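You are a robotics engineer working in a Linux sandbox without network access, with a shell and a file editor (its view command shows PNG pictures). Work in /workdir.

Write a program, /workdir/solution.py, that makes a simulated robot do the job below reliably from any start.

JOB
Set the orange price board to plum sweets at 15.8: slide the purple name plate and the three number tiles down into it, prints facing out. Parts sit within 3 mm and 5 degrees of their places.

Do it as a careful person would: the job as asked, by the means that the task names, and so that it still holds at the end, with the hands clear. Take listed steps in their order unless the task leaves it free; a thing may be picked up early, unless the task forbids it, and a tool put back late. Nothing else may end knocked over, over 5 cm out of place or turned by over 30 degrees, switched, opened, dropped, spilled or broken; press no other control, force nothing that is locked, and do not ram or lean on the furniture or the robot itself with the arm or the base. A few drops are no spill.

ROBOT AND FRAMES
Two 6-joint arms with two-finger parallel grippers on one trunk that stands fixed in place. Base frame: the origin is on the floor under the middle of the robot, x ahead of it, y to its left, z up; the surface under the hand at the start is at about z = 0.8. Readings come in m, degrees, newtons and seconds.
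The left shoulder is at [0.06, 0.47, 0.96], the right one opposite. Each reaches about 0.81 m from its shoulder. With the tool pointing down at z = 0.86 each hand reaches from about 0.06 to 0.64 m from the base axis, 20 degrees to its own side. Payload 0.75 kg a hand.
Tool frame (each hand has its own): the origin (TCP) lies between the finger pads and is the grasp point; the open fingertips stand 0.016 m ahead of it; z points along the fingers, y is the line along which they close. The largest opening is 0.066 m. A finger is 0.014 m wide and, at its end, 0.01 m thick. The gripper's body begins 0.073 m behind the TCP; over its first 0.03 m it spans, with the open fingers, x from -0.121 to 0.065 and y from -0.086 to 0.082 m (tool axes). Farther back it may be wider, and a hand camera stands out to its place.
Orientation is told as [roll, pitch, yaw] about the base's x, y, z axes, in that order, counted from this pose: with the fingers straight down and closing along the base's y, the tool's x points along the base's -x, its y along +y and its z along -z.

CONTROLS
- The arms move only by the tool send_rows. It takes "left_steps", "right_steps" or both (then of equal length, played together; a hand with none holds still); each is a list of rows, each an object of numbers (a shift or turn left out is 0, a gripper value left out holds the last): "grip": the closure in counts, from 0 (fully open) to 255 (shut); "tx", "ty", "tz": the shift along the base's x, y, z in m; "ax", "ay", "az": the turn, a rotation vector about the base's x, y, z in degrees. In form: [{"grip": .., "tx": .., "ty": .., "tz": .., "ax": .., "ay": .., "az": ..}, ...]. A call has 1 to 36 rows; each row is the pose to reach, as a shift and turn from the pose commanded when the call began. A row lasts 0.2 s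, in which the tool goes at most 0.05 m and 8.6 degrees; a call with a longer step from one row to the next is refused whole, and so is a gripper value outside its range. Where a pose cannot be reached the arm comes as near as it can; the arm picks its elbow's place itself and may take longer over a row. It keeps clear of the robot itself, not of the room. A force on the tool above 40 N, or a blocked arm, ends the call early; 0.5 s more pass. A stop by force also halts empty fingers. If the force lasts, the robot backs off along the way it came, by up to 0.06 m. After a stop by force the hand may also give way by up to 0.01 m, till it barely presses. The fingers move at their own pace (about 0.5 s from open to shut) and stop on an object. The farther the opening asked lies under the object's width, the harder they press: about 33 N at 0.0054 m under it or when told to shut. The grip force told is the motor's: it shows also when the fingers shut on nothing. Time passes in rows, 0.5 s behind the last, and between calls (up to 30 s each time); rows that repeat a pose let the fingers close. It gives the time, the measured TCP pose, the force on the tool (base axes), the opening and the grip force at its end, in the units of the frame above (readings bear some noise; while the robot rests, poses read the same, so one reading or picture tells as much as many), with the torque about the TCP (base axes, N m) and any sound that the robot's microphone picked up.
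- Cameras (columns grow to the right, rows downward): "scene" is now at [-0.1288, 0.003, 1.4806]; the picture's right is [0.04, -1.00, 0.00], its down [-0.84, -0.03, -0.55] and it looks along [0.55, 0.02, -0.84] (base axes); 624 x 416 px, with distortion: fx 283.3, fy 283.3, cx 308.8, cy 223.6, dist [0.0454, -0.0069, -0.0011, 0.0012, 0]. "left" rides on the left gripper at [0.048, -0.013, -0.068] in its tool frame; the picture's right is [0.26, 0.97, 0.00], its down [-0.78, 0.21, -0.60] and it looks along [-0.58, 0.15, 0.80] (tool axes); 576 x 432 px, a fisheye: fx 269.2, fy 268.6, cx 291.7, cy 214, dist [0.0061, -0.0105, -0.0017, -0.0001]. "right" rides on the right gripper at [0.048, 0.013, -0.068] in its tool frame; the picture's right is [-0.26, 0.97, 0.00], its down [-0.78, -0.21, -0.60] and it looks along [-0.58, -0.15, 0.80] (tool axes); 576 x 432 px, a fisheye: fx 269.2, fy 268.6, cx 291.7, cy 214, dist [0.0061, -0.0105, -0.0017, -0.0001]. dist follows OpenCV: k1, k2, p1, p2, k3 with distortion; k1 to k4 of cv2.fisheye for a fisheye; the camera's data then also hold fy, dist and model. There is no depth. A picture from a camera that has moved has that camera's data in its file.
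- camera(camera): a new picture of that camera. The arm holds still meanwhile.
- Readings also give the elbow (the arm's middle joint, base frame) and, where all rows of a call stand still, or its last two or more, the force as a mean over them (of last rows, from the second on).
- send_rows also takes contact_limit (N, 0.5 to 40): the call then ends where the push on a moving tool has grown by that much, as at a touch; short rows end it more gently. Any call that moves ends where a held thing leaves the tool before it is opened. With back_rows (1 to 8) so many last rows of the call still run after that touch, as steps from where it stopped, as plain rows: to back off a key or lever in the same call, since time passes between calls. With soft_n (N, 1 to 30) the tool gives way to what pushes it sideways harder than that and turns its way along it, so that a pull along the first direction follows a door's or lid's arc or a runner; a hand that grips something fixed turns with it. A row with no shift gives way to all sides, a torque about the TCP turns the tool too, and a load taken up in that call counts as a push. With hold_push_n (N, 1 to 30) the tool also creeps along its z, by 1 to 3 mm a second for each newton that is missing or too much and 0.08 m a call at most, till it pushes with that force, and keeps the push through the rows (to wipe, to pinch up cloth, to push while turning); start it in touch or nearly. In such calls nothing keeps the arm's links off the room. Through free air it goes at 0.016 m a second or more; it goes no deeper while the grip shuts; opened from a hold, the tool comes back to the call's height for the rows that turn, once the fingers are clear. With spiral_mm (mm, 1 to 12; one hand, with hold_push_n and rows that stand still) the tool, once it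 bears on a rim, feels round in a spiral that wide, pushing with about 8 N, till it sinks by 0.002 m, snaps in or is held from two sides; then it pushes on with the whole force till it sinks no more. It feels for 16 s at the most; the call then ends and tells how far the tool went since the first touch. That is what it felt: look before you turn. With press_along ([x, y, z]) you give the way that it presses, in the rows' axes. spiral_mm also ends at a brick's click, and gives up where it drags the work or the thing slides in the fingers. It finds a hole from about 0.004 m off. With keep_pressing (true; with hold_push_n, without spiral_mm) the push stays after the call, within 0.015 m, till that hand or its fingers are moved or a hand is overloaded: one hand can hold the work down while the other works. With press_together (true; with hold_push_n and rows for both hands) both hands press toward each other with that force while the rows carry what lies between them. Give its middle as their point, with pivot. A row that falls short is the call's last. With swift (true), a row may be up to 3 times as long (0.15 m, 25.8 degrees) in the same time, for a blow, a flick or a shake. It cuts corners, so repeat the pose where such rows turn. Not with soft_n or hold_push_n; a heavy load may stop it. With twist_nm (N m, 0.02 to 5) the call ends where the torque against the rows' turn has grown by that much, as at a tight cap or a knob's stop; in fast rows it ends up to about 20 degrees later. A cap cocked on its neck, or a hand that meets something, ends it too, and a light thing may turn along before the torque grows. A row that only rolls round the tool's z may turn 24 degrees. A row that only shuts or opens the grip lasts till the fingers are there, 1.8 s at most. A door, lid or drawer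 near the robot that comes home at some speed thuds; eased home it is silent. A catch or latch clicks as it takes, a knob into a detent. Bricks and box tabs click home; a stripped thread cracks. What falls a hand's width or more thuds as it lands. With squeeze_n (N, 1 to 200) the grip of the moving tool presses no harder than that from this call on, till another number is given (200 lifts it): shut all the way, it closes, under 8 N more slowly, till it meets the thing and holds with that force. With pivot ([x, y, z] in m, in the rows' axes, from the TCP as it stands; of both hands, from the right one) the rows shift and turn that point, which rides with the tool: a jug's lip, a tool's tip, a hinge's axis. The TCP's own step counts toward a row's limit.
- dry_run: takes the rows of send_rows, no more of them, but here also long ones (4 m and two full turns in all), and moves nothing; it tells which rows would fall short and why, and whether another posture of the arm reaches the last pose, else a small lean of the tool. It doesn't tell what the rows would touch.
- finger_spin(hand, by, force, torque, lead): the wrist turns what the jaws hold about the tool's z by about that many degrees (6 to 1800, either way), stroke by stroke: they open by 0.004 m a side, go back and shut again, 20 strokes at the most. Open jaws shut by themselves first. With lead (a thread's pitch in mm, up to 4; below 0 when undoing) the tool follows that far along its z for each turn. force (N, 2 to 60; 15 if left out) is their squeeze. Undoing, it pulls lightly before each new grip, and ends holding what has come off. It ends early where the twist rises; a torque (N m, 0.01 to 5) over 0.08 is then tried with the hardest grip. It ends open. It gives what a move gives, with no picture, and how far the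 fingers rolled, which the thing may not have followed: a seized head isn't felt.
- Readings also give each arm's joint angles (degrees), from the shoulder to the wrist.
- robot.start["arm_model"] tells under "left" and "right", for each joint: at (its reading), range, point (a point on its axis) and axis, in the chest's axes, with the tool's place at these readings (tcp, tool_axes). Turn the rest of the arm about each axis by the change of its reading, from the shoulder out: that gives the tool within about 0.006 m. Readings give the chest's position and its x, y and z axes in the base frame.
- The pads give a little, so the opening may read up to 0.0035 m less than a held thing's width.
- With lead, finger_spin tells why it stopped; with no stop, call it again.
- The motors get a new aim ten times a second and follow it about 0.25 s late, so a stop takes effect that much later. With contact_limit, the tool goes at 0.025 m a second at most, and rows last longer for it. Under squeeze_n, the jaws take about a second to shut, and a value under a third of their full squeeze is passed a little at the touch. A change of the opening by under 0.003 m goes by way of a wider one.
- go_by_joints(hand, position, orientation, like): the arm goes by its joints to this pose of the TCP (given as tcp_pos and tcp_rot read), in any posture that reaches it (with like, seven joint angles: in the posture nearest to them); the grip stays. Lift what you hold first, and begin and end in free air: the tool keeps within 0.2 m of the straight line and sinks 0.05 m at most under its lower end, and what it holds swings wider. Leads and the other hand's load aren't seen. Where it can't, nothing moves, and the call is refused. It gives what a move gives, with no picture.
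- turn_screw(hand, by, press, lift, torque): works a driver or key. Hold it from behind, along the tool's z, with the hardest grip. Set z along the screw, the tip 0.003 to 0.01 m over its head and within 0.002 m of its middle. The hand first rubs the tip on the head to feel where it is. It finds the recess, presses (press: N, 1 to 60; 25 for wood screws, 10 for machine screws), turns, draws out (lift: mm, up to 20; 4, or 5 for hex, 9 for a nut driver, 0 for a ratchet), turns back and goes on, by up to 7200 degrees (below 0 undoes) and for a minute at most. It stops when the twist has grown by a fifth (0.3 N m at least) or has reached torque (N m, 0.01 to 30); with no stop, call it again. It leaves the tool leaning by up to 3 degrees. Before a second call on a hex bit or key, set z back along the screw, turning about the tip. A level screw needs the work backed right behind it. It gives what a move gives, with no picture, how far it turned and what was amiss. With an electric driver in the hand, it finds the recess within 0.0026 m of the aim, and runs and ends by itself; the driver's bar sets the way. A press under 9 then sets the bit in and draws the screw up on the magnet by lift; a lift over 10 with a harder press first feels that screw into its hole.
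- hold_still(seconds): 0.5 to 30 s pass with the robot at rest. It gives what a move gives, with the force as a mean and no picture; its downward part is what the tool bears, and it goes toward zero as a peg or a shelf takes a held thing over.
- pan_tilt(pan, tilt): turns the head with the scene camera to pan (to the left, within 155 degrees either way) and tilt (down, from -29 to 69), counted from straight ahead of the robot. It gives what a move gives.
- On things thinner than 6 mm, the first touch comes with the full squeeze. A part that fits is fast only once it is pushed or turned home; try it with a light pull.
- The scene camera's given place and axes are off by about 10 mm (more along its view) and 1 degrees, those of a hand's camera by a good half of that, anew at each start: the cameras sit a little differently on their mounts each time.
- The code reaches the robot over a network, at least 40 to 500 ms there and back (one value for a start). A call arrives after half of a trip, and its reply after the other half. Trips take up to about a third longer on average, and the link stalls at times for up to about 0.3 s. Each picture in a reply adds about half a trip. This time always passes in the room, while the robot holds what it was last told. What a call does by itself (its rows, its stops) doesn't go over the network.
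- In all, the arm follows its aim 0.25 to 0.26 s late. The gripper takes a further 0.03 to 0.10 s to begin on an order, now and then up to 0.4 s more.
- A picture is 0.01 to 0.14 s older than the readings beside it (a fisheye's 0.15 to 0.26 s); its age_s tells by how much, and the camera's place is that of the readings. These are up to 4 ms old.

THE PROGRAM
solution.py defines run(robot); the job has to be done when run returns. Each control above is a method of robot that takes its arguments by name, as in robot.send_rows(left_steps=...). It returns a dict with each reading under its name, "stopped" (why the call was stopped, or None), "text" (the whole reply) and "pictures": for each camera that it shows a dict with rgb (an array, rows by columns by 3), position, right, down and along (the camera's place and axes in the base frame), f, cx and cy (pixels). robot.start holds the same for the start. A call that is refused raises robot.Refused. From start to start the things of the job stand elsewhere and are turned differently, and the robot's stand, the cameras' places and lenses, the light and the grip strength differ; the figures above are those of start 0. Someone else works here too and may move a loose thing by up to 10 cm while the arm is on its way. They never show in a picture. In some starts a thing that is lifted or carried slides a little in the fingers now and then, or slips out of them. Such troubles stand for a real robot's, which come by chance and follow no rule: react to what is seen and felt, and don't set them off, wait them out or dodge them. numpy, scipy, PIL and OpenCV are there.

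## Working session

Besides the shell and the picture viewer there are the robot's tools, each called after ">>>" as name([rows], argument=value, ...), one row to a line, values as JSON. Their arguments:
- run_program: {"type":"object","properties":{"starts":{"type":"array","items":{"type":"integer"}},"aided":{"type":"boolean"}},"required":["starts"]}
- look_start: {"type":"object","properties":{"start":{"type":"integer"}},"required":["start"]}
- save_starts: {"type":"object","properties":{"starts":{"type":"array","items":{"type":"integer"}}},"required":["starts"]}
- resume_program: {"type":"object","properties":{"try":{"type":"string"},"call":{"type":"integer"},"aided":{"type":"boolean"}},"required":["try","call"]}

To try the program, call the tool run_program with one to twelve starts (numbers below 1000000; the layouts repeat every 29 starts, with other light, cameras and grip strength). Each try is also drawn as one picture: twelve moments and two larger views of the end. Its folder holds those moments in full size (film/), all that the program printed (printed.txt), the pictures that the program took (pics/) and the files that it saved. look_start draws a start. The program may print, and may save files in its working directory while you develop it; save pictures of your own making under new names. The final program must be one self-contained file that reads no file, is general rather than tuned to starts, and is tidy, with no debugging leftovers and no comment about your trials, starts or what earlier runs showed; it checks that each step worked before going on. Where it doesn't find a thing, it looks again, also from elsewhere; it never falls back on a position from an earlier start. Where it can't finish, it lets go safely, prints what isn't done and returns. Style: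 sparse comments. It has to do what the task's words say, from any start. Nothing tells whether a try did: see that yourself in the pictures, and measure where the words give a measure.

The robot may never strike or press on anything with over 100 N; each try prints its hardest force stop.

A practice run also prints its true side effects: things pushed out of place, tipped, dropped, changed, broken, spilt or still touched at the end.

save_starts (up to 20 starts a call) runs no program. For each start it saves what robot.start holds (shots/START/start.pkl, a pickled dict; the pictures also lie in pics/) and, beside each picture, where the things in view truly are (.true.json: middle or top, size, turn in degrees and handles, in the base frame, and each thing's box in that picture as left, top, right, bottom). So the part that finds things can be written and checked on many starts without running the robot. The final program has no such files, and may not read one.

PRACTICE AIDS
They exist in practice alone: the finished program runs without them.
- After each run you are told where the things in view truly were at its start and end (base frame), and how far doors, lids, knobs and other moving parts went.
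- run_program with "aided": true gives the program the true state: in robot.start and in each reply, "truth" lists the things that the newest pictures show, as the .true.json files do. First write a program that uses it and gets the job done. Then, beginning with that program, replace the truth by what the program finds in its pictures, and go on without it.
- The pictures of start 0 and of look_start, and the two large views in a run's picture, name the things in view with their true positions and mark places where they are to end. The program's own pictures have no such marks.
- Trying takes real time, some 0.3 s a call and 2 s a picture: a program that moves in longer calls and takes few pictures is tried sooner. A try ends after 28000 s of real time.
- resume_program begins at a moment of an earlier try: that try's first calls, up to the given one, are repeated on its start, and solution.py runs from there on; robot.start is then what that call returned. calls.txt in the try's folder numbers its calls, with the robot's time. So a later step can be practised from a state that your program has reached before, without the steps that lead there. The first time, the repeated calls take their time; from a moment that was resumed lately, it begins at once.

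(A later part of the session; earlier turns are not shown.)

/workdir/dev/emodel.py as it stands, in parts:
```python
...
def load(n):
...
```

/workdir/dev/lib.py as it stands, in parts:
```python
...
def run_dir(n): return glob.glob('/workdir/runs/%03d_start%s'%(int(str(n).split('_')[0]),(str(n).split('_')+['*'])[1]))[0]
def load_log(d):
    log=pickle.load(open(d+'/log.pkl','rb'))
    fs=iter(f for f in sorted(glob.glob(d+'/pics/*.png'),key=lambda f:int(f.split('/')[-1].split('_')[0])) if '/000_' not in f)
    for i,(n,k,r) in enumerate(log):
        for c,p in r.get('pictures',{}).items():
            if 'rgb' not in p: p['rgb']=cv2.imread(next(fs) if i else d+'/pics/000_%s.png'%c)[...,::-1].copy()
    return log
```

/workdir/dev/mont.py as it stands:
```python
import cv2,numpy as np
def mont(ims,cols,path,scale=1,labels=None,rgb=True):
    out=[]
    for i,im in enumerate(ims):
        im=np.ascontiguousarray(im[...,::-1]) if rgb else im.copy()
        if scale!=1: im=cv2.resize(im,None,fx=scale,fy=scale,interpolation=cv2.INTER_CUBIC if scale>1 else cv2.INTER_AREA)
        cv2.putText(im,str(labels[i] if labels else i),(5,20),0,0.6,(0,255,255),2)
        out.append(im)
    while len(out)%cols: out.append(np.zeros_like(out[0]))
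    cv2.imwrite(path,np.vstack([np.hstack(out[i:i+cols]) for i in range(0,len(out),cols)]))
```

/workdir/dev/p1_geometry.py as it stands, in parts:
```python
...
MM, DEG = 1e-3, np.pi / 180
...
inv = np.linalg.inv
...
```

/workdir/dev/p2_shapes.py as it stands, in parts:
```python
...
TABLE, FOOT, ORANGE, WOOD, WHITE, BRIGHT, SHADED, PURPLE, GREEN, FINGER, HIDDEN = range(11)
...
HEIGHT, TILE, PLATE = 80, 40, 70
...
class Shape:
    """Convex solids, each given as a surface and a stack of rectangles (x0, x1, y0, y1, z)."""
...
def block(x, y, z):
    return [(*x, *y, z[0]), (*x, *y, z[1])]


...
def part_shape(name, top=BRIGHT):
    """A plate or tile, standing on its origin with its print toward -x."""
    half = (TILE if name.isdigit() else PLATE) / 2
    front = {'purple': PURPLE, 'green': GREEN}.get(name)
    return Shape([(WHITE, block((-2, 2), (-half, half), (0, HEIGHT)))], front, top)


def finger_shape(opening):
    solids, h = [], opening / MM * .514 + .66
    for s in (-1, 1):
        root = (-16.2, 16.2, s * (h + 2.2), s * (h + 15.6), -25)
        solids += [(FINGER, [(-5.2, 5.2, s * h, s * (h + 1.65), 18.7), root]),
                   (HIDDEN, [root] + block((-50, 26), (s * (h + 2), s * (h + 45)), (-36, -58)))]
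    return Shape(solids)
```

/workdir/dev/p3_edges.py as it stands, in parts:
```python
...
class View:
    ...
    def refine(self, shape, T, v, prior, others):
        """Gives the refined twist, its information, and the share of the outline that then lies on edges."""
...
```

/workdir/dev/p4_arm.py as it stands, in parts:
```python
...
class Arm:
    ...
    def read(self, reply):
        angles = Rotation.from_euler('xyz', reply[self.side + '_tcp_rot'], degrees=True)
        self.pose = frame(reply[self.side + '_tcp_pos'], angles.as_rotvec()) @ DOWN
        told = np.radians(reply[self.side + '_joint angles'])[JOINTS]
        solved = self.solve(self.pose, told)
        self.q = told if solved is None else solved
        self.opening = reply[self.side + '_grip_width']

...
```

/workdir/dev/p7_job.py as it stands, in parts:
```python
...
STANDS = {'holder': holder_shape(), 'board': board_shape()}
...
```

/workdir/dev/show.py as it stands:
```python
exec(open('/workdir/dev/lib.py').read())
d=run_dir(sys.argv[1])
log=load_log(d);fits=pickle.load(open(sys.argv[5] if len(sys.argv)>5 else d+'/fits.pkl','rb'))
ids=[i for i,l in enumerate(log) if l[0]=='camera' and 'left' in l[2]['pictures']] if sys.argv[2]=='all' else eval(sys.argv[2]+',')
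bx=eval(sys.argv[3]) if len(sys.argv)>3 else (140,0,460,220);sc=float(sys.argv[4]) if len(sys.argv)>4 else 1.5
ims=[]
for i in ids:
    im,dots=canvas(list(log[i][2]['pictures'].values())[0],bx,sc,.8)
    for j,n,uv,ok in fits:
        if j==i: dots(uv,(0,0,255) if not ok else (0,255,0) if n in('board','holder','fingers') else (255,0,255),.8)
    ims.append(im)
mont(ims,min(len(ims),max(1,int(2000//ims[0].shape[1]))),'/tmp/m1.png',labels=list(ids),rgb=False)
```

View /tmp/m1.png

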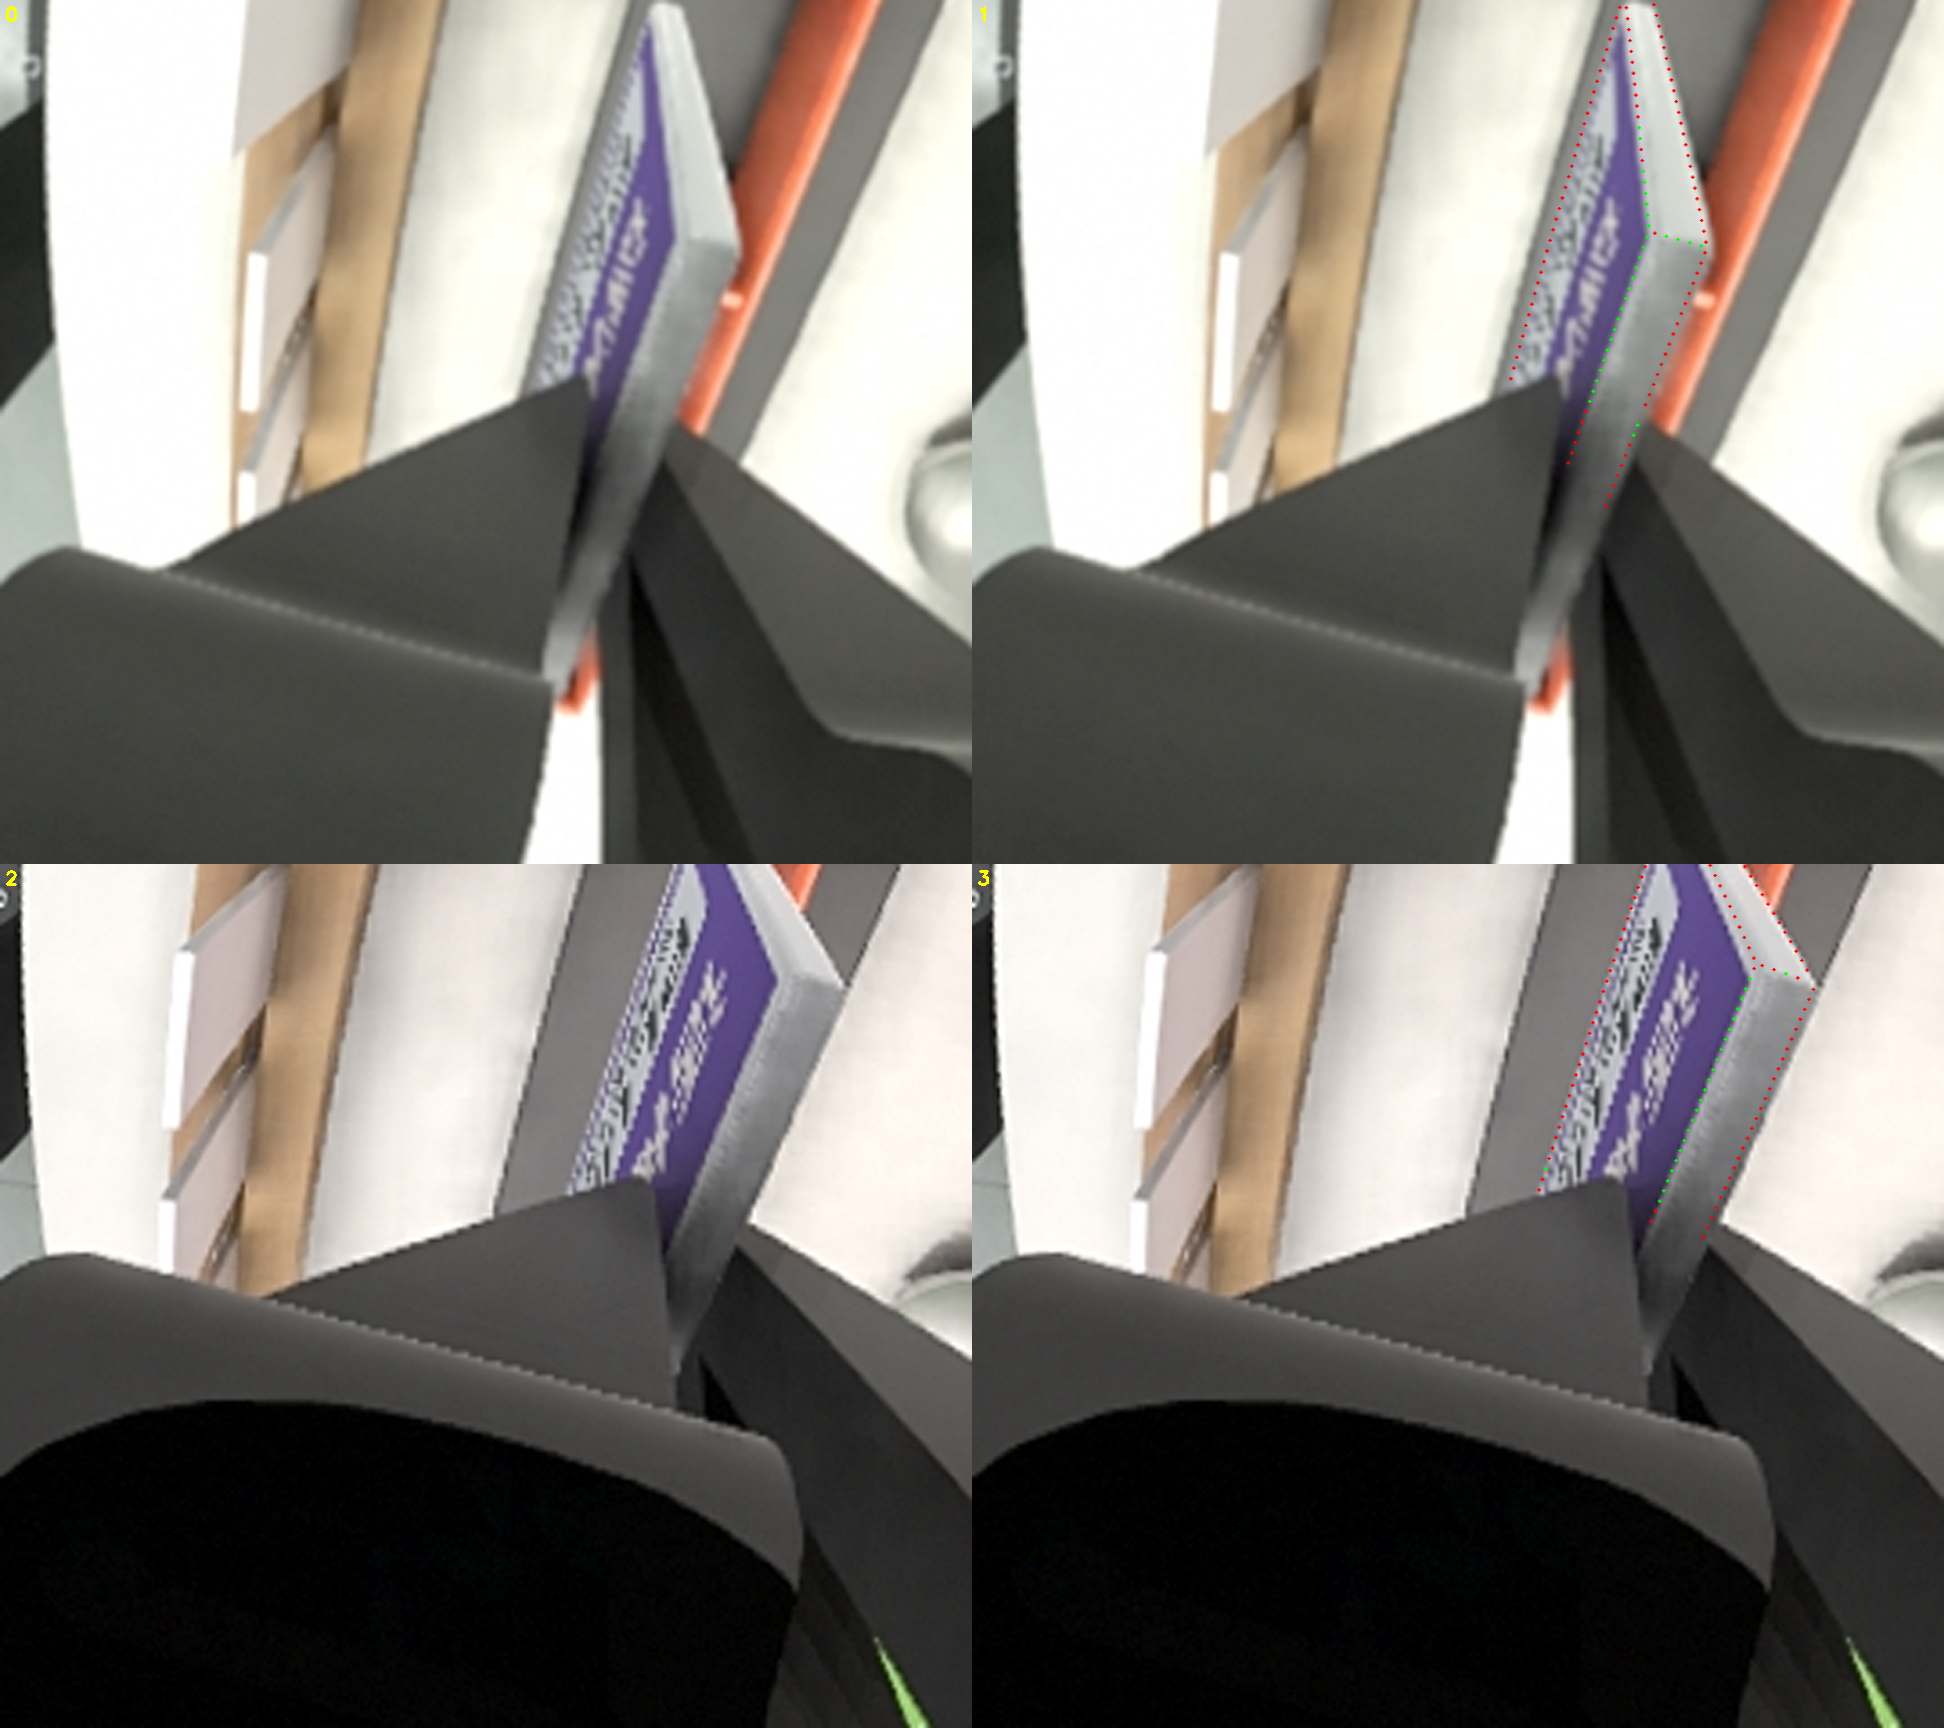

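```bash
cd /workdir; cat > /tmp/pp2.py <<'E'
exec(open('/workdir/dev/lib.py').read())
def pshape(name,x0,x1,half=None,H=80):
    half = half or (TILE if name.isdigit() else PLATE) / 2
    return Shape([(WHITE, block((x0, x1), (-half, half), (0, H)))], {'purple': PURPLE, 'green': GREEN}.get(name), SHADED)
for rn in ('19_239','19_200','19_14'):
    d=run_dir(rn);log=load_log(d);A=pickle.load(open(d+'/all.pkl','rb'))
    for name in ('purple','1','5','8'):
        a=next(a for a in A if a['name']==name and a['opening']<.006 and a['k']==0)
        pic=log[a['i']][2]['pictures']['left'];view=View(pic)
        sh={'fingers':finger_shape(a['opening']),**STANDS}
        others=[(sh.get(o) or part_shape(o),T) for o,p,T in a['scene'] if o!=name]
        out=[]
        for x0,x1 in ((-2,2),(-2.1,2.1),(-2.2,2.2),(-2.3,2.3),(-2.4,2.4)):
            v,info,share=view.refine(pshape(name,x0,x1),a['T'],a['v'],inv(a['cov']),others)
            out.append('%.2f (x%.1f z%.1f)'%(share,v[0]/MM,v[2]/MM))
        print(rn,name,'%.2f'%a['share'],*out)
E
python3 /tmp/pp2.py
```

```text
19_239 purple 0.67 0.67 (x-1.1 z0.3) 0.78 (x-1.1 z0.5) 0.92 (x-1.0 z0.4) 0.92 (x-0.9 z0.1) 0.90 (x-0.8 z-0.3)
19_239 1 0.83 0.83 (x-1.1 z0.2) 0.84 (x-1.0 z0.1) 0.89 (x-0.9 z0.0) 0.88 (x-0.8 z-0.0) 0.88 (x-0.7 z-0.1)
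19_239 5 0.66 0.64 (x-1.0 z-0.8) 0.66 (x-0.9 z-0.8) 0.65 (x-0.8 z-0.9) 0.67 (x-0.7 z-0.9) 0.66 (x-0.6 z-0.9)
19_239 8 0.67 0.67 (x-0.5 z-0.1) 0.66 (x-0.5 z-0.1) 0.67 (x-0.5 z-0.2) 0.68 (x-0.4 z-0.3) 0.66 (x-0.4 z-0.3)
19_200 purple 0.78 0.77 (x-1.6 z-0.3) 0.79 (x-1.5 z-0.2) 0.79 (x-1.4 z-0.2) 0.78 (x-1.3 z-0.1) 0.79 (x-1.3 z0.1)
19_200 1 0.94 0.94 (x-1.4 z-0.1) 0.97 (x-1.3 z-0.2) 0.88 (x-1.2 z-0.3) 0.87 (x-1.1 z-0.3) 0.85 (x-1.0 z-0.4)
19_200 5 0.95 0.95 (x-1.2 z0.1) 0.90 (x-1.1 z0.0) 0.89 (x-1.0 z-0.1) 0.89 (x-0.9 z-0.1) 0.89 (x-0.8 z-0.2)
19_200 8 0.91 0.91 (x-1.0 z-0.0) 0.90 (x-0.9 z-0.1) 0.86 (x-0.8 z-0.1) 0.87 (x-0.7 z-0.2) 0.87 (x-0.6 z-0.3)
19_14 purple 0.65 0.64 (x-0.8 z1.1) 0.73 (x-0.7 z0.9) 0.83 (x-0.5 z0.4) 0.86 (x-0.4 z-0.2) 0.80 (x-0.3 z-0.6)
19_14 1 0.80 0.80 (x-0.9 z-0.1) 0.79 (x-0.8 z-0.2) 0.80 (x-0.7 z-0.3) 0.80 (x-0.6 z-0.4) 0.81 (x-0.5 z-0.5)
19_14 5 0.79 0.79 (x-0.8 z0.1) 0.80 (x-0.8 z0.1) 0.80 (x-0.7 z-0.0) 0.86 (x-0.5 z-0.2) 0.89 (x-0.5 z-0.3)
19_14 8 0.61 0.61 (x0.1 z-0.5) 0.64 (x0.1 z-0.6) 0.61 (x0.1 z-0.6) 0.61 (x-0.0 z-0.7) 0.59 (x-0.1 z-0.7)
```

```bash
cd /workdir; cat > /tmp/st.py <<'E'
import glob,re,numpy as np
R=[]
for d in sorted(glob.glob('/workdir/runs/01[3469]_start*')):
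    try: L=open(d+'/dbg.txt').read().split('\n')
    except: continue
    z0=None
    for l in L:
        w=l.split()
        if len(w)>2 and w[1]=='go':
            a=[np.array([float(x) for x in g.split()]) for g in re.findall(r'\[(.*?)\]',l)]
            op=float(w[-1])
            if z0 is not None and a[0][2]<z0-1 and (op>6 or a[0][2]>940): R.append((a[1][2],a[2][2],d[-12:],l))
            z0=a[0][2]
print(len(R))
for r in sorted(R,key=lambda r:-r[0])[:14]: print(r[2],r[3])
print()
for r in sorted(R,key=lambda r:-r[1])[:14]: print(r[2],r[3])
E
python3 /tmp/st.py; python3 dev/show.py 19_200 "41,44,46,77" "(0,0,576,300)" 1.7
```

```text
901
/016_start14 43 go [446.3 315.9 941.4] miss [5.8 -1.4 12.1 -0.7 -1.7 0.1] F [-3.2 1.8 21.4] w 2.9
/016_start14 42 go [446.3 315.9 944.9] miss [4.0 -0.8 8.6 -0.6 -1.3 0.2] F [-3.3 1.8 14.4] w 2.8
/016_start14 41 go [446.3 315.9 947.4] miss [3.3 -0.8 6.4 -0.6 -1.0 0.0] F [-2.4 0.7 10.3] w 2.8
/016_start19 81 go [358.6 -37.4 888.0] miss [-1.0 -1.7 5.7 -0.3 -0.4 -0.1] F [0.5 -1.6 2.0] w 66.2
/016_start14 129 go [441.1 254.4 966.9] miss [2.2 -0.5 5.1 -0.3 -0.3 0.3] F [3.0 0.4 11.6] w 2.9
/014_start13 102 go [500.4 216.6 953.1] miss [1.8 -0.6 4.7 -0.4 -0.7 0.3] F [7.8 -3.1 -0.2] w 3.2
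/016_start14 40 go [446.3 315.9 950.4] miss [2.6 -1.8 4.2 -0.4 -0.4 0.2] F [0.4 -0.1 7.5] w 2.8
019_start239 84 go [361.2 -50.2 880.0] miss [0.3 -0.3 4.0 -0.0 -0.2 -0.1] F [0.0 0.6 1.1] w 65.6
/016_start13 83 go [402.8 -7.2 888.0] miss [0.6 -0.3 3.9 0.0 -0.6 -0.2] F [1.2 -1.8 2.6] w 66.0
/016_start13 137 go [500.7 158.9 953.6] miss [-0.6 -1.1 3.9 -0.2 0.1 -0.2] F [5.1 -3.4 2.5] w 3.1
/016_start14 150 go [439.8 254.8 940.8] miss [2.1 -0.3 3.9 -0.2 -0.4 0.3] F [6.7 -0.3 11.8] w 3.2
/016_start14 160 go [439.7 255.0 941.0] miss [1.6 0.8 3.7 -0.0 -0.3 -0.1] F [6.9 1.2 9.5] w 3.0
/016_start14 165 go [439.6 255.5 955.3] miss [1.0 0.9 3.7 -0.1 -0.4 0.1] F [10.4 -1.5 2.2] w 3.0
s/014_start8 137 go [459.0 219.7 952.9] miss [-0.0 -0.9 3.5 -0.1 0.1 0.1] F [0.2 -0.4 1.9] w 3.2

/016_start14 43 go [446.3 315.9 941.4] miss [5.8 -1.4 12.1 -0.7 -1.7 0.1] F [-3.2 1.8 21.4] w 2.9
/016_start14 42 go [446.3 315.9 944.9] miss [4.0 -0.8 8.6 -0.6 -1.3 0.2] F [-3.3 1.8 14.4] w 2.8
/016_start14 150 go [439.8 254.8 940.8] miss [2.1 -0.3 3.9 -0.2 -0.4 0.3] F [6.7 -0.3 11.8] w 3.2
/016_start14 129 go [441.1 254.4 966.9] miss [2.2 -0.5 5.1 -0.3 -0.3 0.3] F [3.0 0.4 11.6] w 2.9
/016_start14 41 go [446.3 315.9 947.4] miss [3.3 -0.8 6.4 -0.6 -1.0 0.0] F [-2.4 0.7 10.3] w 2.8
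/016_start14 170 go [439.6 255.4 942.5] miss [1.5 0.2 2.6 -0.1 -0.4 0.1] F [8.1 0.5 9.8] w 3.2
/016_start14 160 go [439.7 255.0 941.0] miss [1.6 0.8 3.7 -0.0 -0.3 -0.1] F [6.9 1.2 9.5] w 3.0
/016_start14 27 go [446.5 315.9 947.4] miss [0.8 0.7 3.2 -0.0 -0.2 0.0] F [-0.7 2.0 8.4] w 3.3
/016_start14 40 go [446.3 315.9 950.4] miss [2.6 -1.8 4.2 -0.4 -0.4 0.2] F [0.4 -0.1 7.5] w 2.8
/016_start14 26 go [446.5 315.9 950.4] miss [0.1 -0.1 1.3 -0.0 -0.1 -0.0] F [0.8 0.7 6.1] w 3.0
/016_start17 98 go [396.4 262.6 944.0] miss [0.1 -0.4 2.7 -0.2 -0.1 0.3] F [0.8 0.5 6.0] w 2.8
/016_start14 135 go [440.2 254.9 943.7] miss [2.2 1.9 0.8 0.0 -0.4 0.2] F [2.4 2.3 5.5] w 2.8
/016_start14 142 go [440.0 254.7 944.0] miss [1.5 0.7 0.7 0.2 -0.2 0.1] F [6.4 -0.1 5.0] w 2.8
/016_start14 149 go [439.8 254.8 944.3] miss [1.4 -0.0 0.6 -0.1 -0.2 0.1] F [5.0 -0.5 5.0] w 2.8Traceback (most recent call last):
  File "/workdir/dev/show.py", line 8, in <module>
    im,dots=canvas(list(log[i][2]['pictures'].values())[0],bx,sc,.8)
                   ~~~~~~~~~~~~~~~~~~~~~~~~~~~~~~~~~~~~^^^
IndexError: list index out of range
```

```bash
cd /workdir; grep FIT runs/019_start200/dbg.txt | awk '{print $1,$3}' | uniq | tr '\n' ';'; python3 dev/show.py 19_239 "41,44,77,150" "(0,0,576,300)" 1.7
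```

```text
5 fingers;5 board;8 fingers;8 holder;8 purple;8 green;8 1;8 2;8 3;8 5;8 8;8 holder;11 holder;11 purple;13 holder;13 purple;20 purple;20 board;23 purple;23 board;25 purple;25 board;44 board;44 purple;47 holder;47 1;49 holder;49 1;56 1;56 board;59 1;59 board;61 1;61 board;80 board;80 1;83 holder;83 5;85 holder;85 5;92 5;92 board;95 5;95 board;97 5;97 board;116 board;116 5;119 holder;119 8;121 holder;121 8;128 8;128 board;131 8;131 board;133 8;133 board;152 board;152 8;155 fingers;155 board;155 purple;155 1;155 5;155 8;155 board;
```

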